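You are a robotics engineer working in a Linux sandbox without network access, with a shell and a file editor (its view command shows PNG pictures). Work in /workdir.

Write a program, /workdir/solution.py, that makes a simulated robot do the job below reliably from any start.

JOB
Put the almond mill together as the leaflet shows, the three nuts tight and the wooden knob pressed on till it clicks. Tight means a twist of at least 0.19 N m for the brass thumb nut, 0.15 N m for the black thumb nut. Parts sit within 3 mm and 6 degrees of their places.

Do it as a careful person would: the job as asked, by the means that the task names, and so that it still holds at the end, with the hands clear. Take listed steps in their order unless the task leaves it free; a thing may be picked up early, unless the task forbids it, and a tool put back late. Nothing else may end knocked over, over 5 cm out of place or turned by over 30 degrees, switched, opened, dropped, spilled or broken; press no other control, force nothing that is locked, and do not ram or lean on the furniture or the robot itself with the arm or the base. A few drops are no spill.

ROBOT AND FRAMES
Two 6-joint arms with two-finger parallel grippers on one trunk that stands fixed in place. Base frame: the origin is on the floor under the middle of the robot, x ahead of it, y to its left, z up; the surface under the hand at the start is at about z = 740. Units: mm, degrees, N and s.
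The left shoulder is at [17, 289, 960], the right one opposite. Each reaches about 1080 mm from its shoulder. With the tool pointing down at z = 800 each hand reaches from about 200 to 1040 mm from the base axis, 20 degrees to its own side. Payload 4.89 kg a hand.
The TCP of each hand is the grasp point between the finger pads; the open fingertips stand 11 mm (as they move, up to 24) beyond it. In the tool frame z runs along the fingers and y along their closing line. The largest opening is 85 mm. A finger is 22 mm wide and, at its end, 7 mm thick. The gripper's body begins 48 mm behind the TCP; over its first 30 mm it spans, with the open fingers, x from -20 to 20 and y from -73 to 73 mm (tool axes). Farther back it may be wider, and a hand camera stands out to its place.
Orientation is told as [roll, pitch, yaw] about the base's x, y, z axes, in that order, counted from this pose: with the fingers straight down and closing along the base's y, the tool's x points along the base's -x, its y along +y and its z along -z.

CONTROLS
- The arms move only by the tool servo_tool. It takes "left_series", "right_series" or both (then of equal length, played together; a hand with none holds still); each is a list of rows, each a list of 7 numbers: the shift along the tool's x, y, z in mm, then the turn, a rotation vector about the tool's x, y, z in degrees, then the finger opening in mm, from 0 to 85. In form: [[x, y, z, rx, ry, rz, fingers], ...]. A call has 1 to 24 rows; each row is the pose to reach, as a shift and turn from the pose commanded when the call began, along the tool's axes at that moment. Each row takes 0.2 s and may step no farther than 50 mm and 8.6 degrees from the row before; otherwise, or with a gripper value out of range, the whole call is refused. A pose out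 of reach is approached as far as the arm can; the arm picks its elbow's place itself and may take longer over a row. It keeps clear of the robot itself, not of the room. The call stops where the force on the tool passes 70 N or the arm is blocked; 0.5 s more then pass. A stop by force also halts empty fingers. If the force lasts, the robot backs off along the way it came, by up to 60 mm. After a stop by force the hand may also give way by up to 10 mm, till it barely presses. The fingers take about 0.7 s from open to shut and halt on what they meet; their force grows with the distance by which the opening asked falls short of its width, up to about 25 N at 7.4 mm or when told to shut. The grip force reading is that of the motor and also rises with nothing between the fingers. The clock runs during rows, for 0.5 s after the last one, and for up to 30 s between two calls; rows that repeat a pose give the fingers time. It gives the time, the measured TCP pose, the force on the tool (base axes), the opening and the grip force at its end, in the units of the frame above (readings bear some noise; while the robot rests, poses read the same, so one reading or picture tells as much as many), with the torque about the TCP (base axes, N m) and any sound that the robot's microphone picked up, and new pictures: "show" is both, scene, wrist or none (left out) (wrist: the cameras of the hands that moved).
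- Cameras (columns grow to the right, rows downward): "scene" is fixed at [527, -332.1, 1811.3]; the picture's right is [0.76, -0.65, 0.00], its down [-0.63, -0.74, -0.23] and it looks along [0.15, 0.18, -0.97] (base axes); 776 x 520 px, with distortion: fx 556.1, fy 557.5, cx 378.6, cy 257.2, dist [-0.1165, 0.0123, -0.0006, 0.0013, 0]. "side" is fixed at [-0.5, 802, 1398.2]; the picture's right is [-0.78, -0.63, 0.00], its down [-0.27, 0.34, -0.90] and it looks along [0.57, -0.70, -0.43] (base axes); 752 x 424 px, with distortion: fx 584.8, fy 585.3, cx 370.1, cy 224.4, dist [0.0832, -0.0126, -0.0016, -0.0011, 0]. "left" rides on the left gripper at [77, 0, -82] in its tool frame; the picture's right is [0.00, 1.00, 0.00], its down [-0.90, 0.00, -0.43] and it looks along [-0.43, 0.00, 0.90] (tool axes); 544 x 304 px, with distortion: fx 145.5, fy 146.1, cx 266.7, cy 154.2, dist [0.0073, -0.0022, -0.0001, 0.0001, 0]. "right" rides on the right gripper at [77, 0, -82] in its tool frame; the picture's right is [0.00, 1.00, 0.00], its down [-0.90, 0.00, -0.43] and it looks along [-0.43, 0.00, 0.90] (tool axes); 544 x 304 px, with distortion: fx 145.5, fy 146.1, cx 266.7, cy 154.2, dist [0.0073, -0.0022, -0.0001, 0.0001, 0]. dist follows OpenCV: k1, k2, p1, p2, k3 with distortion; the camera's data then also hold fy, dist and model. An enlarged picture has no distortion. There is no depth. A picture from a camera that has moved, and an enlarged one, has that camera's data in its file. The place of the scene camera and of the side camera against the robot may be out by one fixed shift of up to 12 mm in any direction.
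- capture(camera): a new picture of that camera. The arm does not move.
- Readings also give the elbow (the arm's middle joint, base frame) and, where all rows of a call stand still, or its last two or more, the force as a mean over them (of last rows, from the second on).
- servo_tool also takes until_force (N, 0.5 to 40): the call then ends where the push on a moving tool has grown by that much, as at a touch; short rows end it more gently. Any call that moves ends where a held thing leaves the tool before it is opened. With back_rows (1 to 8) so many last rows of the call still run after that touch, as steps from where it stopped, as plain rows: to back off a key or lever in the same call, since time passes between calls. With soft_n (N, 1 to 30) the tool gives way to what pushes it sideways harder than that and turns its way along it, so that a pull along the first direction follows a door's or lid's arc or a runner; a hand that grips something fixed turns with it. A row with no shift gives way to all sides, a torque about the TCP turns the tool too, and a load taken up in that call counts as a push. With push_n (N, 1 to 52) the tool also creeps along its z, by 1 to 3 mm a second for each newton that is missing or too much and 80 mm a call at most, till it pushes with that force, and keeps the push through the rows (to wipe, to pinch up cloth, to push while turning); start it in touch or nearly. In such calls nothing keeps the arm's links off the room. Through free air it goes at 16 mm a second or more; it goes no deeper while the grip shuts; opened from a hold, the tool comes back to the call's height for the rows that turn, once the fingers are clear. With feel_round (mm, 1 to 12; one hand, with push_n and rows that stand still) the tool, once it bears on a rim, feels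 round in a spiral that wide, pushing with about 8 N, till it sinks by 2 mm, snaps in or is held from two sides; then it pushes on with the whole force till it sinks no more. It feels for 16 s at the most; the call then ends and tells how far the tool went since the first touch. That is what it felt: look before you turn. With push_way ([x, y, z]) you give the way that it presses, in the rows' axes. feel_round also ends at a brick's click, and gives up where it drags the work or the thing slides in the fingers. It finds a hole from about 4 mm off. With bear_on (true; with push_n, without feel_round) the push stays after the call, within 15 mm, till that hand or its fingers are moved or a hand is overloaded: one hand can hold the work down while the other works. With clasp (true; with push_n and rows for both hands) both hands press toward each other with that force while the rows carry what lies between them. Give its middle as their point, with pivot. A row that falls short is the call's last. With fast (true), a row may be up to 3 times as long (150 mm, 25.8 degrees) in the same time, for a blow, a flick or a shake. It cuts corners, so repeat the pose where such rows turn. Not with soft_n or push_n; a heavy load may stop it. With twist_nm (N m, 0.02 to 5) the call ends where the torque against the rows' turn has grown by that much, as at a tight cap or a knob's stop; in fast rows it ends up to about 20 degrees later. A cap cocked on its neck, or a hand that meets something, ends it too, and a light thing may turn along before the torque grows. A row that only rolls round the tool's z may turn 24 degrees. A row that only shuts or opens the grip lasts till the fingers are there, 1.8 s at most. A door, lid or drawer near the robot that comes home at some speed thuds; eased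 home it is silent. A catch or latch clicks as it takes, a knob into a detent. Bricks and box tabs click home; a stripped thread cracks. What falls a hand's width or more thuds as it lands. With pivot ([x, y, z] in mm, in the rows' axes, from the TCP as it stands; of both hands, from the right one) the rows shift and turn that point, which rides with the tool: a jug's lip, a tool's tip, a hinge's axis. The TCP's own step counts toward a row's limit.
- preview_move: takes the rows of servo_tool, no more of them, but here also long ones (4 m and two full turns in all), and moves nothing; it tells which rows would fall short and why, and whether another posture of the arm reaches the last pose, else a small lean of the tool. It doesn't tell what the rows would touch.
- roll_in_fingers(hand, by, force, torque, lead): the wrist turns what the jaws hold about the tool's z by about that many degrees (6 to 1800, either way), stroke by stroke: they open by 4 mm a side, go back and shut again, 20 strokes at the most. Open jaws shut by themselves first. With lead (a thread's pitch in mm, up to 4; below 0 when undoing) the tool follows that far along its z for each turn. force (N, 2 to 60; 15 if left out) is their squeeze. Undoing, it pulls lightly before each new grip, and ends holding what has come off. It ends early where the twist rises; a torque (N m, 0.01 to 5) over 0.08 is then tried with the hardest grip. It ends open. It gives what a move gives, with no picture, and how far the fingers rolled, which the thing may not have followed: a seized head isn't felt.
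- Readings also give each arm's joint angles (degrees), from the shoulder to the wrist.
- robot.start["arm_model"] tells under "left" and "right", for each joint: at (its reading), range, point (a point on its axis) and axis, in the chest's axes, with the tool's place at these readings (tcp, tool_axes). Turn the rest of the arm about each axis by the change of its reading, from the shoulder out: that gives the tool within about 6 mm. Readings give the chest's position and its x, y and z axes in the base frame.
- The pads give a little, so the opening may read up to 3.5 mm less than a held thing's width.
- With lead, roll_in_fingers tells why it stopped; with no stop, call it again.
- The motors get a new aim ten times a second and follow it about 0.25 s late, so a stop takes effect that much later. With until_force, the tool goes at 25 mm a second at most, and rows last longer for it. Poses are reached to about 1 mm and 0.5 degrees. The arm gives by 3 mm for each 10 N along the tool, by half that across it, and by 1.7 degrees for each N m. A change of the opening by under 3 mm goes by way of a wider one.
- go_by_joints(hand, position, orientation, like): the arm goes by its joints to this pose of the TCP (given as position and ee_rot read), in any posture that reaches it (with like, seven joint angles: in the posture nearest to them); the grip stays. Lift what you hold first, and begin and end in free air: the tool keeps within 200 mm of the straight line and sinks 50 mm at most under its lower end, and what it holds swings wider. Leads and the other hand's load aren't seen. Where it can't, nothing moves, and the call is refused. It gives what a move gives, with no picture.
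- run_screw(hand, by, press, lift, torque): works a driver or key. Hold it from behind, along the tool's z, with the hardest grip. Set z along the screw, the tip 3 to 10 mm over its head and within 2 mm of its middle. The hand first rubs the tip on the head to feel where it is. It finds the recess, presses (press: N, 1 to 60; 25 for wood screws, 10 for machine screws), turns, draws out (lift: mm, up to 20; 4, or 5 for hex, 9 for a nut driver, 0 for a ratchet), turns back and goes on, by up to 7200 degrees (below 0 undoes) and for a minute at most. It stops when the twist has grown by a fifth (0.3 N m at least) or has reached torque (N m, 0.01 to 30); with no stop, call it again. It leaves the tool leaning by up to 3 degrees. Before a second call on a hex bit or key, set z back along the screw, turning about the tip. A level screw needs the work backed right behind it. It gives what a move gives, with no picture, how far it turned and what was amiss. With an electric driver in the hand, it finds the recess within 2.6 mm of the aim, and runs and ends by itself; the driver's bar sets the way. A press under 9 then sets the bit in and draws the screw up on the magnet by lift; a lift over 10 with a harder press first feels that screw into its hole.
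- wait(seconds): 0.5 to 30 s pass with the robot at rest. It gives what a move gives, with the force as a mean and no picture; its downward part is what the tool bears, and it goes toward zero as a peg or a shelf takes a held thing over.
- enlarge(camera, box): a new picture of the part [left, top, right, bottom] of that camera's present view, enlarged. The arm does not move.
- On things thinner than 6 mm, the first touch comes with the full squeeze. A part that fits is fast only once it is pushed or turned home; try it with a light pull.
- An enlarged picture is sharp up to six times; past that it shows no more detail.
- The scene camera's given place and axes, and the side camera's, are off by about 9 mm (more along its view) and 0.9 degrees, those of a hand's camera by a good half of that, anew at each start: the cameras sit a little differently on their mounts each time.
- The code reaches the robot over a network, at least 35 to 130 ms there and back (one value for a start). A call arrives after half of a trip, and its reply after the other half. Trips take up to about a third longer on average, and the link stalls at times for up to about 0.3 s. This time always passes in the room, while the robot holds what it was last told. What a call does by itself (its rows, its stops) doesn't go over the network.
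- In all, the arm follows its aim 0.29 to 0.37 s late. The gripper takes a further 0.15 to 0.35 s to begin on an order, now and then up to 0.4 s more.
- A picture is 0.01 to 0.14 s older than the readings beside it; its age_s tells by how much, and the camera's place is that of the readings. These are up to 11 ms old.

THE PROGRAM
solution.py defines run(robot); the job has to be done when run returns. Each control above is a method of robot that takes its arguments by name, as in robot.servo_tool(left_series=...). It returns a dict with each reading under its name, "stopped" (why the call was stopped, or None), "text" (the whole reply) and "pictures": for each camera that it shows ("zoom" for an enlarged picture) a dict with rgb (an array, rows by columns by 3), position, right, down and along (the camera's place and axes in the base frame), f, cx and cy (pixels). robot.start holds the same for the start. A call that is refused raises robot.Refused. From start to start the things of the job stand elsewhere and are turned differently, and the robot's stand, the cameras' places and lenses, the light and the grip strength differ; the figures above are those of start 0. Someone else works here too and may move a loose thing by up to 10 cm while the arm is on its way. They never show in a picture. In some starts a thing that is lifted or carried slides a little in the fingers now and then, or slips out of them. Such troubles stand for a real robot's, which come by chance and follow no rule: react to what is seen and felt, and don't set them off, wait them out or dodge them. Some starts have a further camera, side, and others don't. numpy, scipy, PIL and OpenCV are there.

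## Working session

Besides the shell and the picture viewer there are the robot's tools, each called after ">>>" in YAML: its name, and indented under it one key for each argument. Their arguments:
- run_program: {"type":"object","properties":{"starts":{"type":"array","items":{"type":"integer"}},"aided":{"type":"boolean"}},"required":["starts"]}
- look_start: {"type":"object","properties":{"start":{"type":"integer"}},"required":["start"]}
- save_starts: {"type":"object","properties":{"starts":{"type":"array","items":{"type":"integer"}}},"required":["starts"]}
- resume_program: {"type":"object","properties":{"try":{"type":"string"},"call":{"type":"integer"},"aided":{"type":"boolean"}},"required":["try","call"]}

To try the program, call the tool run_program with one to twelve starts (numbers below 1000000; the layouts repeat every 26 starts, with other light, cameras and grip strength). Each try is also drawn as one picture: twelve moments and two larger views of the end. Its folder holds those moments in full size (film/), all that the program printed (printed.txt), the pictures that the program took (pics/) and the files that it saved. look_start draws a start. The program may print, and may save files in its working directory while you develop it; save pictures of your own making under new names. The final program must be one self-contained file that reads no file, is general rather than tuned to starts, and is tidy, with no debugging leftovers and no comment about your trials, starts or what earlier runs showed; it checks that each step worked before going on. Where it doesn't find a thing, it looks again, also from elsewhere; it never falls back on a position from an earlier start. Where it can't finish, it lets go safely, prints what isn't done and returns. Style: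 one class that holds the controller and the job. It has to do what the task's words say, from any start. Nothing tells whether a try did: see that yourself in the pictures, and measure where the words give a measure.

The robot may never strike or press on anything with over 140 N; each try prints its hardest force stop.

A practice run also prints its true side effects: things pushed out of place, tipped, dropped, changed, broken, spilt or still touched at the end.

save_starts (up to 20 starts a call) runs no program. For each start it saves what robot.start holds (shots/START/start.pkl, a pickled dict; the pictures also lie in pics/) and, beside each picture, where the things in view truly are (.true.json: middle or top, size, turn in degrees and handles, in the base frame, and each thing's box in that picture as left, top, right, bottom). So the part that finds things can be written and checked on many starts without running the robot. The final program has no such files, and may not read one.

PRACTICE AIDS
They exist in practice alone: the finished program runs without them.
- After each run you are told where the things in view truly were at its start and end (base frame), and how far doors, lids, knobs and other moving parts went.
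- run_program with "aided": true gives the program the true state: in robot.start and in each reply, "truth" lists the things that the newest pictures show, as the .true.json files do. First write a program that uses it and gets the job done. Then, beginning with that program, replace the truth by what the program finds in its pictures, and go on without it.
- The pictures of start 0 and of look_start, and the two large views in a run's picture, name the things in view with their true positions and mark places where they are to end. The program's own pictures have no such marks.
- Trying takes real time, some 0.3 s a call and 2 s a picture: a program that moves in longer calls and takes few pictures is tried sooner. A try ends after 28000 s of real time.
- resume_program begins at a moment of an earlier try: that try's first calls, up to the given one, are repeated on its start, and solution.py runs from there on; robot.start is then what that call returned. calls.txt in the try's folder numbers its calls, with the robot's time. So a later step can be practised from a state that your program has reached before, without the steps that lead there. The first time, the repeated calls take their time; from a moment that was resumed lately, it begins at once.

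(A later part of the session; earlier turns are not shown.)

```bash
cd /workdir/dev && cat src/a_geo.py src/b_parts.py
```

```text
"""Puts the almond mill together in the leaflet's order. Units: mm, degrees, N."""

from functools import lru_cache, partial
from itertools import product
from types import SimpleNamespace as Rec

import cv2
import numpy as np
from scipy.optimize import least_squares
from scipy.spatial.distance import cdist
from scipy.spatial.transform import Rotation

# ---------------------------------------------------------------- poses


def pose(xyz=(0, 0, 0), yaw=0.0, pitch=0.0, roll=0.0):
    """A 4 x 4 pose: turned about x, then y, then z, then shifted."""
    m = shift(*xyz)
    m[:3, :3] = Rotation.from_euler("xyz", [roll, pitch, yaw], degrees=True).as_matrix()
    return m


def shift(x=0.0, y=0.0, z=0.0):
    m = np.eye(4)
    m[:3, 3] = x, y, z
    return m


def twist(v):
    """The pose of a shift and a rotation vector."""
    m = shift(*v[:3])
    m[:3, :3] = cv2.Rodrigues(np.radians(np.array(v[3:6], float)))[0]
    return m


def untwist(m):
    return np.r_[m[:3, 3], Rotation.from_matrix(m[:3, :3]).as_rotvec(degrees=True)]


def spin(angle):
    return twist([0, 0, 0, 0, 0, angle])


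def nudged(m, v):
    """m turned about its own origin and shifted, both along the outer frame's axes."""
    return shift(*m[:3, 3]) @ twist(v) @ shift(*-m[:3, 3]) @ m


def raised(m, height):
    return shift(z=height) @ m


def inv(m):
    out = np.eye(4)
    out[:3, :3] = m[:3, :3].T
    out[:3, 3] = -m[:3, :3].T @ m[:3, 3]
    return out


def apply(m, points):
    """The points carried by one pose, or by each of a stack of poses."""
    if m.ndim == 3:
        return points @ m[:, :3, :3].transpose(0, 2, 1) + m[:, None, :3, 3]
    return np.asarray(points, float) @ m[:3, :3].T + m[:3, 3]


def length(v):
    return np.linalg.norm(v, axis=-1)


def unit(v):
    return v / np.maximum(length(v), 1e-9)[..., None]


def wrap(angle, period=360.0):
    return (angle + period / 2) % period - period / 2


def bearing(v):
    return np.degrees(np.arctan2(v[1], v[0]))


def lattice(*axes):
    return np.stack(np.meshgrid(*axes, indexing="ij"), -1).reshape(-1, len(axes))


def span(reach, step):
    """Even steps from -reach to reach, zero among them."""
    n = int(np.ceil(reach / step))
    return np.linspace(-reach, reach, 2 * n + 1)


# ---------------------------------------------------------------- shapes


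def lathe(*profile, at=shift()):
    """A solid of revolution about z from (radius, height) pairs."""
    r, z = np.array(profile, float).T
    return Rec(r=r, z=z, lo=np.array([-r.max(), -r.max(), z[0]]), hi=np.array([r.max(), r.max(), z[-1]]), at=at)


def cylinder(radius, z0, z1, x=0.0, y=0.0):
    return lathe((radius, z0), (radius, z1), at=shift(x, y))


def box(x0, x1, y0, y1, z0, z1, at=shift()):
    return Rec(r=None, lo=np.array([x0, y0, z0], float), hi=np.array([x1, y1, z1], float), at=at)


def square(half, z0, z1):
    return box(-half, half, -half, half, z0, z1)


def gap(solid, points):
    """A lower bound of the points' distances from the solid, below zero inside it."""
    x, y, z = np.moveaxis((points - solid.at[:3, 3]) @ solid.at[:3, :3], -1, 0)
    ends = np.maximum(solid.lo[2] - z, z - solid.hi[2])
    if solid.r is not None:
        return np.maximum(ends, np.sqrt(x * x + y * y) - np.interp(z, solid.z, solid.r))
    sides = np.maximum(np.maximum(solid.lo[0] - x, x - solid.hi[0]), np.maximum(solid.lo[1] - y, y - solid.hi[1]))
    return np.maximum(ends, sides)


def inside(form, points, grow=0.0):
    hit = np.all((points > form.lo - grow) & (points < form.hi + grow), axis=-1)
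    near = points[hit]
    filled = np.any([gap(solid, near) < grow for solid in form.solids], axis=0)
    for hole in form.holes:
        filled &= gap(hole, near) > -grow
    hit[hit] = filled
    return hit


def skin(solid, step):
    """Points that cover the solid's surface."""
    counts = np.clip(np.ceil((solid.hi - solid.lo) / step).astype(int) + 1, 2, 16)
    u = lattice(*(np.linspace(-1, 1, n) for n in counts))
    u = u[abs(u).max(1) > 0.999]
    p = (solid.lo + solid.hi + u * (solid.hi - solid.lo)) / 2
    if solid.r is not None:
        p[:, :2] = unit(u[:, :2]) * (abs(u[:, :2]).max(1) * np.interp(p[:, 2], solid.z, solid.r))[:, None]
    return apply(solid.at, p)


def shape(solids, holes=(), grain=6.0):
    """Solids less holes, with points all over the solids and a ball round them."""
    points = np.vstack([skin(solid, grain) for solid in solids])
    lo, hi = points.min(0), points.max(0)
    return Rec(solids=list(solids), holes=list(holes), skin=points, lo=lo - 0.5, hi=hi + 0.5,
               middle=(lo + hi) / 2, radius=length(points - (lo + hi) / 2).max())


def rims(solid, step):
    """Points and tangents along the circles of a lathe or the twelve edges of a box."""
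    runs = []
    if solid.r is None:
        for a in range(3):
            n = int(np.clip((solid.hi[a] - solid.lo[a]) / step, 5, 40))
            axes = [(solid.lo[k], solid.hi[k]) for k in range(3)]
            axes[a] = np.linspace(solid.lo[a], solid.hi[a], n + 2)[1:-1]
            runs.append((lattice(*axes), np.tile(np.eye(3)[a], (4 * n, 1))))
    else:
        for r, z in zip(solid.r, solid.z):
            a = np.linspace(0, 2 * np.pi, int(np.clip(2 * np.pi * r / step, 20, 72)), endpoint=False)
            runs.append((np.c_[r * np.cos(a), r * np.sin(a), z + 0 * a], np.c_[-np.sin(a), np.cos(a), 0 * a]))
    return [(apply(solid.at, p), t @ solid.at[:3, :3].T) for p, t in runs]


def creases(form, step):
    """Points, tangents and outward directions along the sharp edges of the shape's surface."""
    p, t = (np.vstack(v) for v in zip(*(run for s in form.solids + form.holes for run in rims(s, step))))
    u = unit(np.cross(t, np.where(abs(t[:, 2:]) > 0.9, [1, 0, 0], [0, 0, 1])))
    a = (np.arange(24)[:, None, None] + 0.5) * np.pi / 12
    ways = np.cos(a) * u + np.sin(a) * np.cross(t, u)
    free = ~inside(form, p + 0.3 * ways)
    share = free.mean(0)
    keep = (share > 0.1) & (share < 0.9) & (abs(share - 0.5) > 0.06)
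    return p[keep], t[keep], unit((ways * free[..., None]).sum(0))[keep]


def flanks(form, eye, step):
    """Points, tangents and outward directions along the lathes' sides as seen from eye."""
    for solid in (s for s in form.solids if s.r is not None):
        e, axes = apply(inv(solid.at), eye), solid.at[:3, :3]
        for r0, r1, z0, z1 in zip(solid.r, solid.r[1:], solid.z, solid.z[1:]):
            slope = (r1 - r0) / (z1 - z0)
            cosine = (r0 + slope * (e[2] - z0)) / max(length(e[:2]), 1e-6)
            if abs(cosine) > 0.95 or z1 - z0 < 2:
                continue
            n = int(np.clip((z1 - z0) / step, 2, 30))
            k = (np.arange(n)[:, None] + 0.5) / n
            for a in np.arctan2(e[1], e[0]) + np.array([-1, 1]) * np.arccos(cosine):
                d = np.array([np.cos(a), np.sin(a), 0])
                along = (r1 - r0) * d + [0, 0, z1 - z0]
                yield (apply(solid.at, r0 * d + [0, 0, z0] + k * along), np.tile(axes @ unit(along), (n, 1)),
                       np.tile(axes @ unit(d - [0, 0, slope]), (n, 1)))


# ---------------------------------------------------------------- the mill's parts

POST = 62.0
CRANK_PIN = 76.3
CRANK_BEARING = -35.0
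DRAWER_SEAT = pose((0, -45.3, 6), 90)
DRAWER_KNOB = 17.8
KNOB_AXIS = pose((0, 0, 20.8), pitch=-90)
DRAWER_LANE = box(-55, 55, -170, -45, 0, 60)
KNOB_ON_CRANK = shift(CRANK_PIN, 0, 7.4)
BLOCK_HOLES = (-50, 0, 50)


def part(name, solids, holes, tints, width, band, floor, rests=(0, 90, 180), turns=None, grip_x=None, step=1.5):
    """A kind of part, standing on its origin.

    The pads take it where it is `width` wide, between the heights in `band`, and keep above `floor`:
    across its y at grip_x, else across its axis. It can lie tipped about its y by the angles in `rests`.
    `turns` is the turn that leaves it unchanged, None if any does.
    """
    form = shape(solids, holes, grain=4 * step)
    tipped = [pose(pitch=angle) for angle in rests]
    return Rec(name=name, form=form, step=step, creases=creases(form, step), tints=np.array(tints), width=width,
               band=band, floor=floor, rests=[raised(at, -apply(at, form.skin)[:, 2].min()) for at in tipped],
               turns=turns, grip_x=grip_x)


# Colours, as tints against the bench's wood.
GREEN, RED, BROWN, CREAM = (-0.56, 0.12, 0.0), (0.85, 0.22, -0.9), (0.18, -0.08, -0.87), (-0.07, 0.03, -0.15)
WHITE, STEEL, BLACK, IRON = (-0.15, 0.21, 0.42), (-0.15, 0.18, -0.1), (-0.16, 0.23, -0.8), (-0.04, 0.08, -0.85)
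BRASS, BRONZE, BOXWOOD = (0.06, -0.67, -0.25), (0.28, -0.4, -0.2), (0.07, -0.05, -0.55)
RED_GLINT = (0.55, 0.22, -0.5)
BRASS_GLINTS, BRONZE_GLINTS = [(-0.05, -0.45, 0.3), (-0.14, -0.15, 0.45)], [(0.1, -0.25, 0.3), (-0.1, 0.0, 0.4)]

BODY = part(
    "mill body",
    [box(-85, 85, -60, 60, 0, 6), box(-73.2, -28.8, -45.3, 48.2, 6, 44.5), box(28.8, 73.2, -45.3, 48.2, 6, 44.5),
     box(-28.8, 28.8, 42, 48.2, 6, 44.5), box(-75, 75, -45.1, 51.1, 44.5, 55.5), cylinder(32, 55.5, 61),
     *(cylinder(6.4, 55.5, 144, x) for x in (-POST, POST)),
     *(lathe((2.9, 144), (2.9, 162), (2, 163), at=shift(x)) for x in (-POST, POST))],
    [lathe((26.6, 55.5), (26.6, 59.5), (27.2, 61), (27.2, 80)), cylinder(8.05, 44, 55.5),
     *(cylinder(4.25, 44, 55.5, y=y) for y in (-17.5, 17.5))],
    [GREEN], width=64, band=(57, 61), floor=56.7, rests=[0], turns=360, step=3)
DRAWER = part(
    "flour drawer",
    [box(0, 83.3, -27.8, 27.8, 0, 33.3), box(-4.9, 0, -29.5, 29.5, 0, 40),
     lathe((4, 4.9), (4, 16), at=KNOB_AXIS), lathe((8.9, 16), (8.9, 23), (6.5, 26), at=KNOB_AXIS)],
    [box(3, 81, -25.4, 25.4, 3, 33.3)],
    [BOXWOOD, BROWN], width=55.6, band=(10, 32), floor=9, rests=(0, 90, 175.4), turns=360, grip_x=14.5, step=2.5)
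BUSH = part("bronze bush", [cylinder(7.4, 0, 8), cylinder(11.8, 8, 17)], [lathe((6, 0), (5.3, 1), (5.3, 17))],
            [BRONZE, *BRONZE_GLINTS], width=23.6, band=(9, 17), floor=10.5)
SPINDLE = part(
    "mill spindle",
    [lathe((4, 0), (5, 1.5), (5, 15)), cylinder(9, 15, 19.2), square(5.04, 19.2, 37.3), cylinder(4.95, 37.3, 123.2),
     square(3.45, 123.2, 130.3), cylinder(2.7, 130.3, 143)], [],
    [STEEL, WHITE, IRON], width=9.9, band=(92, 122), floor=85, rests=[92.9], turns=90)
CONE = part("grinding cone", [lathe((15.5, 0), (15.5, 5), (10.9, 22))], [square(5.4, 0, 22)],
            [IRON, STEEL], width=32, band=(0, 5), floor=1.3, rests=(0, 105, 180), turns=90)
RING = part("grinding ring", [cylinder(26.05, 0, 30)], [lathe((19.1, 0), (21.5, 30))],
            [IRON, STEEL], width=52.1, band=(14, 30), floor=12, step=2)
HOPPER = part("mill hopper", [lathe((29.8, 0), (29.8, 28), (38.3, 53))],
              [cylinder(26.7, 0, 8), lathe((22.1, 8), (35.7, 53))],
              [CREAM], width=76.6, band=(50, 53), floor=38, rests=(0, 81, 180), step=2.5)
BRIDGE = part("mill bridge", [box(-76, 76, -13, 13, 0, 8)],
              [cylinder(8.25, 0, 8), *(cylinder(3.7, 0, 8, x) for x in (-POST, POST))],
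              [GREEN], width=26, band=(0, 8), floor=1.5, rests=[0], turns=180, grip_x=0, step=2.5)
BRASS_NUT = part("brass thumb nut", [cylinder(7.5, 0, 3.8), cylinder(12.9, 3.8, 14)], [cylinder(2.95, 0, 14)],
                 [BRASS, *BRASS_GLINTS], width=25.8, band=(4, 14), floor=4)
COLLAR = part("red collar", [cylinder(14.05, 0, 12)], [cylinder(5.3, 0, 12)],
              [RED, RED_GLINT], width=28.4, band=(0, 12), floor=2, rests=(0, 90))
CRANK = part("mill crank", [box(-11.9, 88.2, -11, 11, 0, 7.4), cylinder(4, 7.4, 24, CRANK_PIN)], [square(3.95, 0, 7.4)],
             [STEEL, WHITE], width=22, band=(0, 7.4), floor=1.5, rests=(0, 190.7), turns=360, grip_x=8, step=2)
BLACK_NUT = part("black thumb nut", [cylinder(7.9, 0, 4.8), cylinder(12.4, 4.8, 16), lathe((9, 16), (5.8, 19))],
                 [cylinder(2.9, 0, 13)], [BLACK], width=25.6, band=(5, 16), floor=4.5)
KNOB = part("wooden knob", [lathe((11.45, 0), (11.45, 17), (14.5, 24), (14.5, 32.8), (8.5, 39))],
            [cylinder(4.2, 0, 17)], [BROWN], width=29, band=(24, 33), floor=15, rests=(0, 84, 180))
BLOCK = part("parts block", [box(-85, 85, -30, 30, 0, 20)], [cylinder(6, 5, 20, x) for x in BLOCK_HOLES],
             [WHITE], width=60, band=(0, 20), floor=2, rests=[0], turns=180, grip_x=0, step=3)
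LEAFLET = part("leaflet", [box(0, 1, -213, 213, 0, 305, pose(pitch=30))], [],
               [WHITE], width=0, band=None, floor=0, rests=[0], turns=360, step=6)
KIT = [BODY, BLOCK, DRAWER, BUSH, BUSH, SPINDLE, CONE, RING, HOPPER, BRIDGE, BRASS_NUT, BRASS_NUT, COLLAR, CRANK,
       BLACK_NUT, KNOB]

# ---------------------------------------------------------------- the robot

SIDES = {"left": 1, "right": -1}
DOWN = np.diag([-1.0, 1.0, -1.0, 1.0])
CAMERA_MOUNT = shift(77, 0, -82) @ pose(pitch=-25.44) @ spin(90)
UPPER_ARM, FOREARM, WRIST_SIDE, WRIST_AHEAD, WRIST_TO_TCP = 425.0, 392.0, 134.0, 100.0, 242.0
FULL_OPENING = 85.0


def pointing(xyz, yaw, tilt=0.0):
    """A tool pose whose fingers lean from straight down toward the heading yaw."""
    return pose(xyz, yaw, -tilt) @ DOWN


def finger_tip(opening):
    """How far the fingertips stand beyond the TCP."""
    return np.sqrt(57.5 ** 2 - (opening / 2 - 5.1) ** 2) - 32.7


@lru_cache(maxsize=None)
def gripper(opening):
    """The hand's shape in the tool frame."""
    def link(y0, z0, y1, z1, half_width, side):
        at = side @ pose((0, y0, z0), roll=bearing((y1 - y0, z1 - z0)))
        return box(-half_width, half_width, 0, np.hypot(y1 - y0, z1 - z0), -7, 7, at)

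    tip, y = finger_tip(opening), opening / 2
    solids = [box(-20, 20, -42, 42, -100, -48), cylinder(38, -200, -98), box(-57, -33, -15, 15, -125, -85),
              box(64, 101, -15, 15, -119, -85), box(38, 70, -10, 10, -125, -105)]
    for side in (spin(0), spin(180)):
        solids += [box(-11, 11, y, y + 7.5, tip - 37.5, tip, side), box(-8, 8, y + 7.5, y + 13, tip - 38, tip - 6, side),
                   box(-15, 15, y + 3, y + 31, tip - 57, tip - 38, side),
                   link(13, -58, y + 9, tip - 45, 19, side), link(59, -90, y + 24, tip - 50, 12, side)]
    return shape(solids, grain=8.0)


def arm_posture(side, base, tools):
    """For a stack of tool poses: balls that cover the arm, room left in its joints, and its last joint's turn."""
    z = tools[:, :3, 2]
    wrist = tools[:, :3, 3] - WRIST_TO_TCP * z
    w = wrist - base
    radius = length(w[:, :2])
    heading = np.arctan2(w[:, 1], w[:, 0]) + side * np.arcsin(np.minimum(WRIST_SIDE / radius, 1))
    ahead = np.c_[np.cos(heading), np.sin(heading), 0 * heading]
    left = np.c_[-np.sin(heading), np.cos(heading), 0 * heading]
    u = unit(np.cross(z, left))
    bend = wrist - WRIST_AHEAD * u
    out, up = ((bend - base) * ahead).sum(1), (bend - base)[:, 2]
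    stretch = np.hypot(out, up)
    lift = np.arctan2(up, out) + np.arccos(np.clip(
        (UPPER_ARM ** 2 + stretch ** 2 - FOREARM ** 2) / (2 * UPPER_ARM * stretch), -1, 1))
    elbow = base + UPPER_ARM * (np.cos(lift)[:, None] * ahead + np.sin(lift)[:, None] * [0, 0, 1])
    inward = -side * WRIST_SIDE * left
    links = [(base + inward, elbow + inward, 6, 58), (elbow + inward, elbow, 3, 62), (elbow, bend - inward, 8, 47),
             (bend - inward, bend, 4, 52), (bend, wrist, 3, 48), (wrist - 15 * z, wrist + 30 * z, 2, 45)]
    balls = np.stack([a + k * (b - a) for a, b, n, _ in links for k in np.linspace(0, 1, n)], 1)
    radii = np.concatenate([np.full(n, float(r)) for _, _, n, r in links])
    roll = np.degrees(np.arctan2(-(u * tools[:, :3, 1]).sum(1), -(u * tools[:, :3, 0]).sum(1)))
    room = np.array([(UPPER_ARM + FOREARM - 10 - stretch) / 4, (stretch - 190) / 4, (radius - 190) / 4,
                     (170 - abs(roll)) / 3, 60 * (0.96 - abs((z * left).sum(1)))]).min(1)
    return Rec(balls=balls, radii=radii, room=room, heading=np.degrees(heading), roll=roll)
```

```bash
cd /workdir/dev && cat src/e_ctrl.py
```

```text
# ---------------------------------------------------------------- the job

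ROW_SHIFT, ROW_TURN, ROW_ROLL, ROWS_A_CALL = 45.0, 8.0, 23.5, 20
TABLE_HEIGHT = 740.0
MOST_TILT = 61.0
UP = np.array([0.0, 0.0, 1.0])
PITCH, STROKE = 1.0, 320.0
BRASS_TORQUE, BLACK_TORQUE = 0.27, 0.23
TILE = 0.357
LOOKOUTS = [(600, -220), (600, 130), (880, -420), (850, 220)]
ATTEMPTS = 5


class Trouble(Exception):
    """A step did not go as it should."""


def make_thing(kind, at, margin=3.0):
    """Something in the room. `seat` is its pose on the mill body and `stage` the step that put it there,
    `held` its pose in a hand, and `sighted` its pose by the scene camera while no hand's camera has seen it."""
    return Rec(kind=kind, pose=at, margin=margin, seat=None, stage=None, held=None, gripped=None, sighted=None)


def among(thing, things):
    return any(thing is t for t in things)


def fixture(solids, at, margin):
    return make_thing(Rec(name="fixture", form=shape(solids, grain=500)), at, margin)


def crowding(gaps):
    """What it costs to come this near to things; infinite where they would be touched."""
    return np.inf if gaps.min() < 0 else np.sum(np.clip(1 - gaps / 12, 0, 1) ** 2)


def cheapest(choices, cost, complaint):
    least, choice = min(((cost(c), c) for c in choices), key=lambda pair: pair[0], default=(np.inf, None))
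    if least == np.inf:
        raise Trouble(complaint)
    return choice


class MillJob:
    """Controls both arms and does the leaflet's steps."""

    def __init__(self, robot):
        self.robot = robot
        self.readings = dict(robot.start)
        self.lens = {name: Rec(f=p["f"], centre=np.array([p["cx"], p["cy"]]), size=np.array(p["rgb"].shape[1::-1]))
                     for name, p in robot.start["pictures"].items()}
        self.base = {hand: np.add(robot.start["chest position"], robot.start["arm_model"][hand]["point"][0])
                     for hand in SIDES}
        self.opening = dict.fromkeys(SIDES, FULL_OPENING)
        self.mount = dict.fromkeys(SIDES, CAMERA_MOUNT)
        self.load = dict.fromkeys(SIDES)
        self.free_force = dict.fromkeys(SIDES)
        self.exits = {hand: [] for hand in SIDES}
        self.calibrated = []
        self.heard = ""
        self.table = fixture([box(-500, 2500, -2000, 2000, -500, 0)], shift(z=TABLE_HEIGHT), 0.3)
        self.front_edge = None
        self.room, self.strangers, self.things = [], [], []
        self.scene_errors, self.misses = [], []
        self.body = None
        self.stage = 0
        self.placing = []

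    # ------------------------------------------------------------ readings and plain moves

    def call(self, control, **arguments):
        reply = getattr(self.robot, control)(**arguments)
        self.readings.update(reply)
        self.heard += reply["text"].partition("heard")[2].partition("\n")[0]
        for hand, thing in self.load.items():
            if thing:
                thing.pose = self.tool(hand) @ thing.held
        return reply

    def tool(self, hand):
        roll, pitch, yaw = self.readings[hand + "_ee_rot"]
        return pose(self.readings[hand + "_position"], yaw, pitch, roll) @ DOWN

    def width(self, hand):
        return self.readings[hand + "_width"]

    def force(self, hand):
        return np.array(self.readings[hand + "_contact_force"], float)

    def table_height(self):
        return self.table.pose[2, 3]

    def posture(self, hand, tools):
        return arm_posture(SIDES[hand], self.base[hand], np.array(tools))

    def play(self, hand, poses, **options):
        """Moves the tool through the poses, a row each, and returns the last reply."""
        for first in range(0, len(poses), ROWS_A_CALL):
            part_way = poses[first:first + ROWS_A_CALL]
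            rows = [[*untwist(inv(self.tool(hand)) @ p).tolist(), self.opening[hand]] for p in part_way]
            reply = self.call("servo_tool", **{hand + "_series": rows}, **options)
            self.check_load(hand)
            if reply["stopped"] or options:
                break
            if length(untwist(inv(self.tool(hand)) @ part_way[-1])) > 12:
                raise Trouble(f"the {hand} arm fell short")
        if reply["stopped"] and not options:
            raise Trouble(f"the {hand} arm was stopped: {reply['stopped']}")
        return reply

    def check_load(self, hand):
        thing = self.load[hand]
        if thing and self.width(hand) < 0.45 * thing.gripped:
            self.load[hand] = thing.held = None
            raise Trouble(f"the {thing.kind.name} left the fingers")

    def between(self, hand, corners, step=ROW_SHIFT):
        """Poses along straight lines through the corners, spinning the way that the last joint allows."""
        arm = self.posture(hand, corners)
        states = []
        for corner, about in zip(corners, arm.heading + arm.roll):
            z = corner[:3, 2]
            lean = unit(np.cross([0, 0, -1], z)) * np.degrees(np.arccos(np.clip(-z[2], -1, 1)))
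            turn = bearing((inv(twist([0, 0, 0, *lean])) @ corner @ DOWN)[:3, 0])
            states.append(np.r_[corner[:3, 3], lean, about + wrap(turn - about)])
        poses = []
        for a, b in zip(states, states[1:]):
            d = b - a
            n = int(max(length(d[:3]) / step, (length(d[3:6]) + abs(d[6])) / ROW_TURN)) + 1
            poses += [twist(s) @ spin(s[6]) @ DOWN for s in a + np.arange(1, n + 1)[:, None] / n * d]
        return poses

    def line(self, hand, goal, step=ROW_SHIFT, **options):
        return self.play(hand, self.between(hand, [self.tool(hand), goal], step), **options)

    def touch(self, hand, goal, force=5.0, step=10.0):
        """Goes straight toward the goal and tells whether something was met on the way."""
        return bool(self.line(hand, goal, step, until_force=force)["stopped"])

    def roll(self, hand, angle, feed=0.0, **options):
        """Turns the tool about its own axis, moving it along that by feed mm."""
        n = int(abs(angle) / ROW_ROLL) + 1
        rows = [[0, 0, float(feed * k / n), 0, 0, float(angle * k / n), self.opening[hand]] for k in range(1, n + 1)]
        return self.call("servo_tool", **{hand + "_series": rows}, **options)

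    def set_fingers(self, hand, opening):
        self.opening[hand] = float(opening)
        self.call("servo_tool", **{hand + "_series": [[0, 0, 0, 0, 0, 0, float(opening)]]})

    # ------------------------------------------------------------ keeping clear

    def gaps(self, hand, tools, opening, load=None, ignore=(), beside=None):
        """The room left to each solid nearby and to the joints' ends, over all these tool poses.

        `beside` is the other hand's pose. Left out, that hand counts as parked unless it holds something.
        """
        tools = np.array(tools)
        arm = self.posture(hand, tools)
        if arm.room.min() < 0:
            return arm.room
        own = gripper(round(opening)).skin
        if load:
            own = np.vstack([own, apply(load.held, load.kind.form.skin)])
        points = np.vstack([apply(tools, own).reshape(-1, 3), arm.balls.reshape(-1, 3)])
        radii = np.r_[np.zeros(len(tools) * len(own)), np.tile(arm.radii, len(tools))]
        other = self.other(hand)
        if beside is None:
            beside = self.tool(other) if self.load[other] else self.rest(other)
        other_arm = self.posture(other, [beside])
        found = [*arm.room, np.min(cdist(points[-radii.nonzero()[0].size:], other_arm.balls[0])
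                                   - radii[radii > 0, None] - other_arm.radii) - 10]
        other_hand = make_thing(Rec(form=gripper(round(self.width(other)))), beside, 1.0)
        lo, hi = (points - radii[:, None]).min(0), (points + radii[:, None]).max(0)
        for thing in [self.table, other_hand, *self.room, *self.strangers, *self.things]:
            form = thing.kind.form
            middle = apply(thing.pose, form.middle)
            reach = form.radius + thing.margin + 20
            if thing is load or among(thing, ignore) or length(np.clip(middle, lo, hi) - middle) > reach:
                continue
            near = cdist(middle[None], points)[0] - radii < reach
            if near.any():
                local = apply(inv(thing.pose), points[near])
                hollow = np.max([-gap(hole, local) for hole in form.holes[:1]], axis=0, initial=-np.inf)
                found += [np.min(np.maximum(gap(solid, local), hollow) - radii[near]) - thing.margin
                          for solid in form.solids]
        return np.array(found)

    @staticmethod
    def other(hand):
        return "left" if hand == "right" else "right"

    def travel(self, hand, goal, opening=None):
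        """Goes to the goal by the lowest and shortest of some ways that keeps clear of everything."""
        start, load = self.tool(hand), self.load[hand]
        openings = {self.width(hand), self.width(hand) if opening is None else opening}

        def room(poses):
            return min(self.gaps(hand, poses, w, load, beside=self.tool(self.other(hand))).min() for w in openings)

        def on_the_way(share, height, pull):
            corner = (start if share < 0.5 else goal).copy()
            corner[:3, 3] += (share - round(share)) * (goal - start)[:3, 3]
            corner[2, 3] = height
            corner[0, 3] -= pull * min(1.0, max(corner[0, 3] - 400, 0) / 300)
            return corner

        top = max(start[2, 3], goal[2, 3])
        ways = [[start, goal]]
        for rise, pull, inset in product((0, 40, 90, 160, 240), (0, 160), (0.25, 0)):
            ways.append([start, on_the_way(inset, top + rise, pull), on_the_way(1 - inset, top + rise, pull), goal])
        at_ends = min(room([start]), room([goal]))
        best = None, min(0.0, at_ends - 0.5)
        for way in ways:
            left = room(self.between(hand, way, 18.0))
            if left > best[1]:
                best = way, left
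            if left > min(14.0, at_ends - 1):
                break
        if best[0] is None:
            raise Trouble(f"no clear way for the {hand} arm")
        if opening is not None:
            self.opening[hand] = float(opening)
        self.exits[hand] = []
        self.play(hand, self.between(hand, best[0]))
        self.exits[hand] = [self.tool(hand)[:3, 3]]

    @staticmethod
    def rest(hand):
        return pointing((270, 290 * SIDES[hand], 1060), 0)

    def park(self, hand):
        """Moves an empty hand out of the way."""
        if not self.load[hand] and length((self.tool(hand) - self.rest(hand))[:3, 3]) > 20:
            self.travel(hand, self.rest(hand))

    # ------------------------------------------------------------ close looks

    def look(self, hand, points, margin):
        """An enlarged view from the hand's camera of these points and margin mm round them."""
        lens, camera = self.lens[hand], self.tool(hand) @ self.mount[hand]
        seen = apply(inv(camera), points)
        pixels = project(lens, seen)
        lo, hi = pixels.min(0), pixels.max(0)
        share = np.clip(np.max((hi - lo + 2 * margin * lens.f / max(seen[:, 2].mean(), 30)) / lens.size), 1 / 6, 1)
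        half = share * lens.size / 2
        middle = np.clip((lo + hi) / 2, half, lens.size - half)
        reply = self.call("enlarge", camera=hand, box=[*(middle - half).tolist(), *(middle + half).tolist()])
        view = make_view(reply["pictures"]["zoom"], camera)
        view.covers = [(gripper(round(self.width(h))), self.tool(h), 1.5) for h in SIDES]
        return view

    def look_at(self, hand, thing, margin):
        return self.look(hand, apply(thing.pose, thing.kind.form.skin), margin)

    def edges(self, view, thing, at):
        covers = [(t.kind.form, t.pose, 0.6) for t in self.things if t is not thing]
        return edges_seen(view, thing.kind, at, covers)

    def fit_on_level(self, view, thing, reach, turn, at=None):
        """Where the thing is in the view, within reach mm and turn degrees of where it was thought to be."""
        at = thing.pose if at is None else at
        turn_step, step = np.degrees(1.0 / thing.kind.form.radius), max(1.0, reach / 16)
        turns = [turned(thing.kind, at, angle) for angle in span(turn, turn_step * step)]
        at = search(view, self.edges(view, thing, at), turns, level_shifts(reach, step), step)[0]
        turns = [turned(thing.kind, at, angle) for angle in span(min(turn, 4 * turn_step), 0.6 * turn_step)]
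        return match(view, self.edges(view, thing, at), turns, level_shifts(3, 0.6), 0.6, on_plane, [2, 2, 0.15, 3])

    def find_mill(self, hand):
        """Looks at the mill, as far as it is built and in sight, and follows it if it has shifted a little."""
        view = self.look(hand, np.vstack([apply(t.pose, t.kind.form.skin) for t in self.mill()]), 0)
        each = [(t.seat, self.edges(view, t, t.pose)) for t in self.mill()]
        edges = Rec(points=np.vstack([apply(seat, e.points) for seat, e in each]),
                    tangents=np.vstack([e.tangents @ seat[:3, :3].T for seat, e in each]))
        if len(edges.points) < 80:
            return
        fit = refine(view, edges, partial(on_plane, self.body.pose), [0.2, 0.2, 0, 0.1])
        turns = [self.body.pose @ spin(angle) for angle in span(4, 0.7)]
        wider = match(view, edges, turns, level_shifts(8, 0.8), 0.8, on_plane, [1, 1, 0, 1])
        fit = wider if wider.support > fit.support + 0.06 else fit
        if fit.support < 0.4:
            raise Trouble("the mill is not where it was")
        self.move_body(fit.pose)

    def move_body(self, at):
        for thing in self.mill():
            thing.pose = at @ thing.seat

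    def views_round_body(self, hand):
        target = apply(self.body.pose, [0, 0, 60])
        heading = self.posture(hand, [pointing(target, 0)]).heading[0]
        for turn, least_tilt in ((-110, 0), (-30, 35), (35, 0), (110, 25)):
            for tilt, height in product(range(least_tilt, 50, 10), (175, 215)):
                spot = pointing(target, heading, tilt) @ spin(turn) @ shift(-35, 0, -height)
                if self.gaps(hand, [spot], FULL_OPENING).min() > 10:
                    self.travel(hand, spot, FULL_OPENING)
                    yield self.tool(hand), self.look_at(hand, self.body, 18)
                    break

    def calibrate(self, hand):
        """Finds how the hand's camera sits on its mount, and the body's pose, from views all round the body."""
        def misses(x):
            at = nudged(self.body.pose, [*x[6:9], 0, 0, x[9]]) @ middle
            each = [untwist(inv(at) @ tool @ CAMERA_MOUNT @ twist(x[:6]) @ s @ middle) / [0.2, 0.2, 0.4, 0.2, 0.2, 0.1]
                    for tool, s in seen]
            return np.concatenate([*each, x[:6] / [5, 5, 8, 0.6, 0.6, 0.6], [(at[2, 3] - 60 - TABLE_HEIGHT) / 0.3]])

        views, middle = list(self.views_round_body(hand)), shift(z=60)
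        for rough in (True, False, False):
            seen = []
            for tool, view in views:
                view.camera, at = tool @ self.mount[hand], self.body.pose
                if rough:
                    at = self.fit_on_level(view, self.body, 20, 3).pose
                    shifts = lattice(span(7.5, 1.5), span(7.5, 1.5), span(12, 1.5))
                    at = search(view, self.edges(view, self.body, at), [at], shifts, 1.5)[0]
                fit = refine(view, self.edges(view, self.body, at), partial(in_space, at), [5, 5, 8, 1, 1, 1], (6, 4, 2.5, 2, 2))
                if fit.support > 0.5:
                    seen.append((tool, inv(view.camera) @ fit.pose))
            if len(seen) < 3:
                raise Trouble(f"the {hand} camera does not see the body well")
            found = least_squares(misses, np.zeros(10), loss="soft_l1", f_scale=2)
            self.mount[hand] = CAMERA_MOUNT @ twist(found.x[:6])
            self.move_body(nudged(self.body.pose, [*found.x[6:9], 0, 0, found.x[9]]))
        if np.sqrt(np.mean(found.fun ** 2)) > 3:
            raise Trouble(f"the {hand} camera's views of the body disagree")
        self.table.pose[2, 3] = self.body.pose[2, 3]
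        self.calibrated.append(hand)

    # ------------------------------------------------------------ taking hold

    def grips(self, thing):
        """The ways to hold a thing as it lies, each as the tool's pose in the thing's frame."""
        kind, tip = thing.kind, finger_tip(thing.kind.width)
        band = np.array([[kind.grip_x or 0, 0, z] for z in np.linspace(*kind.band, 9)])
        shifts = lattice(span(10, 1), [0], np.arange(-24, 16, 0.5))
        corners = shifts[:, None] + [[-11, 0, tip], [11, 0, tip]]
        found = []
        for around, tilt in product(range(0, 360, 15 if kind.grip_x is None else 180), range(-165, 181, 15)):
            grip = pointing(band.mean(0), around, tilt) @ shift(z=-tip)
            tool = thing.pose @ grip
            if tool[2, 2] > -np.cos(np.radians(MOST_TILT)) or abs(tool[2, 1]) > 0.14:
                continue
            on_pad = apply(inv(grip), band) - shifts[:, None]
            inset = np.minimum(11 - abs(on_pad[..., 0]), np.minimum(tip - on_pad[..., 2], on_pad[..., 2] - tip + 37))
            cover = np.clip(inset + 0.5, 0, 3.5).mean(1) / 3.5 - 0.004 * length(shifts)
            cover[apply(tool, corners)[..., 2].min(1) < self.table_height() + 1.3] = 0
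            if abs(tilt) <= 90:
                cover[apply(grip, corners)[..., 2].min(1) < kind.floor] = 0
            if cover.max() > 0.15:
                found.append(Rec(at=grip @ shift(*shifts[cover.argmax()]),
                                 cost=np.degrees(np.arccos(min(-tool[2, 2], 1))) / 18 + 1 - cover.max()))
        return sorted(found, key=lambda g: g.cost)

    def hover_height(self, thing, tool):
        """How far to raise the tool from its grip for the fingers to be well above the thing."""
        top = apply(thing.pose, thing.kind.form.skin)[:, 2].max()
        return top + 30 - apply(tool, gripper(round(thing.kind.width)).skin)[:, 2].min()

    @staticmethod
    def open_for(thing, play=12.0):
        return min(FULL_OPENING, thing.kind.width + play)

    def pick_cost(self, hand, thing, grip, ignore=()):
        tool = thing.pose @ grip
        if self.posture(hand, [tool]).room.min() < 0:
            return np.inf
        stroke = [raised(tool, h) for h in np.linspace(0, self.hover_height(thing, tool), 3)]
        return crowding(self.gaps(hand, stroke, self.open_for(thing), ignore=ignore))

    def plan(self, thing, goals, place_cost, hands=SIDES):
        """The best hand, grip and goal among those with which the thing can be both taken and placed."""
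        best, known = Rec(cost=np.inf), {}
        for grip, hand in product(self.grips(thing), hands):
            if grip.cost + 2.5 > best.cost:
                break
            rolls = self.posture(hand, [self.tool(hand), thing.pose @ grip.at, *(g @ grip.at for g in goals)]).roll
            taking = grip.cost + self.pick_cost(hand, thing, grip.at) + abs(rolls[1] - rolls[0]) / 300
            taking += length(thing.pose[:2, 3] - self.tool(hand)[:2, 3]) / 1500
            for goal, roll in zip(goals, rolls[2:]) if taking < best.cost else ():
                key = hand, *np.rint((goal @ grip.at)[:3] * [20, 20, 20, 0.5]).ravel()
                if key not in known:
                    known[key] = place_cost(hand, goal, grip.at)
                cost = taking + known[key] + abs(roll - rolls[1]) / 300
                if cost < best.cost:
                    best = Rec(cost=cost, hand=hand, grip=grip.at, goal=goal)
        return best if best.cost < np.inf else None

    def lowering_cost(self, thing, lift, upright=False):
        """A place_cost for bringing the thing straight down from lift mm above its goal."""
        def cost(hand, goal, grip):
            tool = goal @ grip
            if tool[2, 2] > -np.cos(np.radians(3 if upright else MOST_TILT)):
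                return np.inf
            if self.posture(hand, [tool]).room.min() < 0:
                return np.inf
            stroke = [raised(tool, h) for h in np.linspace(0, lift, int(lift / 30) + 2)]
            return crowding(self.gaps(hand, stroke, self.open_for(thing, 6), ignore=[thing]))
        return cost

    def take(self, thing, plan):
        """Looks at the thing from just above, grips it and lifts it. False if it lies otherwise than planned for."""
        hand, kind = plan.hand, thing.kind
        self.park(self.other(hand))
        planned = thing.pose @ plan.grip
        height = self.hover_height(thing, planned)
        self.travel(hand, raised(planned, height), self.open_for(thing))
        self.find_loose(hand, thing)
        moved = abs(untwist(inv(planned) @ thing.pose @ plan.grip)).max()
        if moved > 9 or self.pick_cost(hand, thing, plan.grip) == np.inf:
            return False
        self.close_on(hand, thing, thing.pose @ plan.grip, height * UP, kind.width)
        self.line(hand, raised(self.tool(hand), 35), 15)
        self.exits[hand] = []
        self.check_hold(hand)
        return True

    def close_on(self, hand, thing, tool, back, width):
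        """Comes up to the tool pose from back, and shuts the fingers on the thing where it is this wide."""
        opening = self.opening[hand]
        self.line(hand, shift(*back - 25 * unit(back)) @ tool)
        met = self.touch(hand, tool, 8)
        if not met:
            self.set_fingers(hand, 0)
        if met or not -4.5 < self.width(hand) - width < 2.5:
            self.set_fingers(hand, opening)
            self.line(hand, shift(*back) @ tool)
            raise Trouble(f"the fingers did not get hold of the {thing.kind.name}")
        off = untwist(inv(self.tool(hand)) @ tool) * [1, 0, 1, 0, 1, 0]
        thing.held, thing.gripped, self.load[hand] = twist(off) @ inv(tool) @ thing.pose, width, thing

    def find_loose(self, hand, thing):
        """Looks closely at where a loose part lies, and which way round."""
        kind, reach = thing.kind, 12 if thing.sighted is None else 17
        turn = 0 if looks_round(kind, thing.pose) else 45 if kind.turns == 90 and stands(thing.pose) else 8
        view = self.look_at(hand, thing, reach + 2)
        fit = self.fit_on_level(view, thing, reach, turn)
        if len(kind.rests) > 1 and kind is not COLLAR:
            other = self.fit_on_level(view, thing, reach, turn, end_for_end(kind, thing.pose))
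            fit = other if other.support > fit.support + 0.06 else fit
        if fit.support < 0.4:
            if thing.sighted is not None:
                self.misses.append((kind, thing.sighted[:3, 3]))
            raise Trouble(f"the {kind.name} is not where it was")
        self.confirm(thing, fit.pose)

    def check_hold(self, hand):
        """Looks at how the load sits between the pads, and follows it if it has slid."""
        def in_pads(at, x):
            return tool @ twist([*x[:3], 0, x[3], 0]) @ inv(tool) @ at @ spin(x[4])

        thing = self.load[hand]
        view, tool, long = self.look_at(hand, thing, 10), self.tool(hand), thing.kind.grip_x is not None
        edges, skew = self.edges(view, thing, thing.pose), 3 if thing.kind.turns == 90 else 1 if long else 0.2
        fit = refine(view, edges, partial(in_pads, thing.pose), [1, 0.1, 0.3, 0.7, skew])
        tipped = [in_pads(thing.pose, [0, 0, 0, *turns]) for turns in lattice(span(14, 2), span(1.5 * long, 1.5))]
        shifts = lattice(span(7, 0.7), [0], span(9, 0.7)) @ tool[:3, :3].T
        wider = match(view, edges, tipped, shifts, 0.7, in_pads, [1.5, 0.2, 1.5, 3, skew])
        self.log("  hold", thing.kind.name, untwist(inv(tool) @ fit.pose @ inv(thing.held)), round(fit.support, 2), untwist(inv(tool) @ wider.pose @ inv(thing.held)), round(wider.support, 2), self.true_hold(hand))  # DEV
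        if wider.support > fit.support + (0.06 if long else 0.13):
            self.say("  slid", thing.kind.name, self.n, untwist(inv(tool) @ wider.pose @ inv(thing.held)), round(fit.support, 2), round(wider.support, 2))  # DEV
            fit = wider
        thing.pose, thing.held = fit.pose, inv(tool) @ fit.pose

    def let_go(self, hand, lift):
        thing, self.load[hand] = self.load[hand], None
        thing.held = None
        self.set_fingers(hand, min(thing.gripped + 7, FULL_OPENING))
        if lift:
            self.line(hand, raised(self.tool(hand), lift), 30)
```

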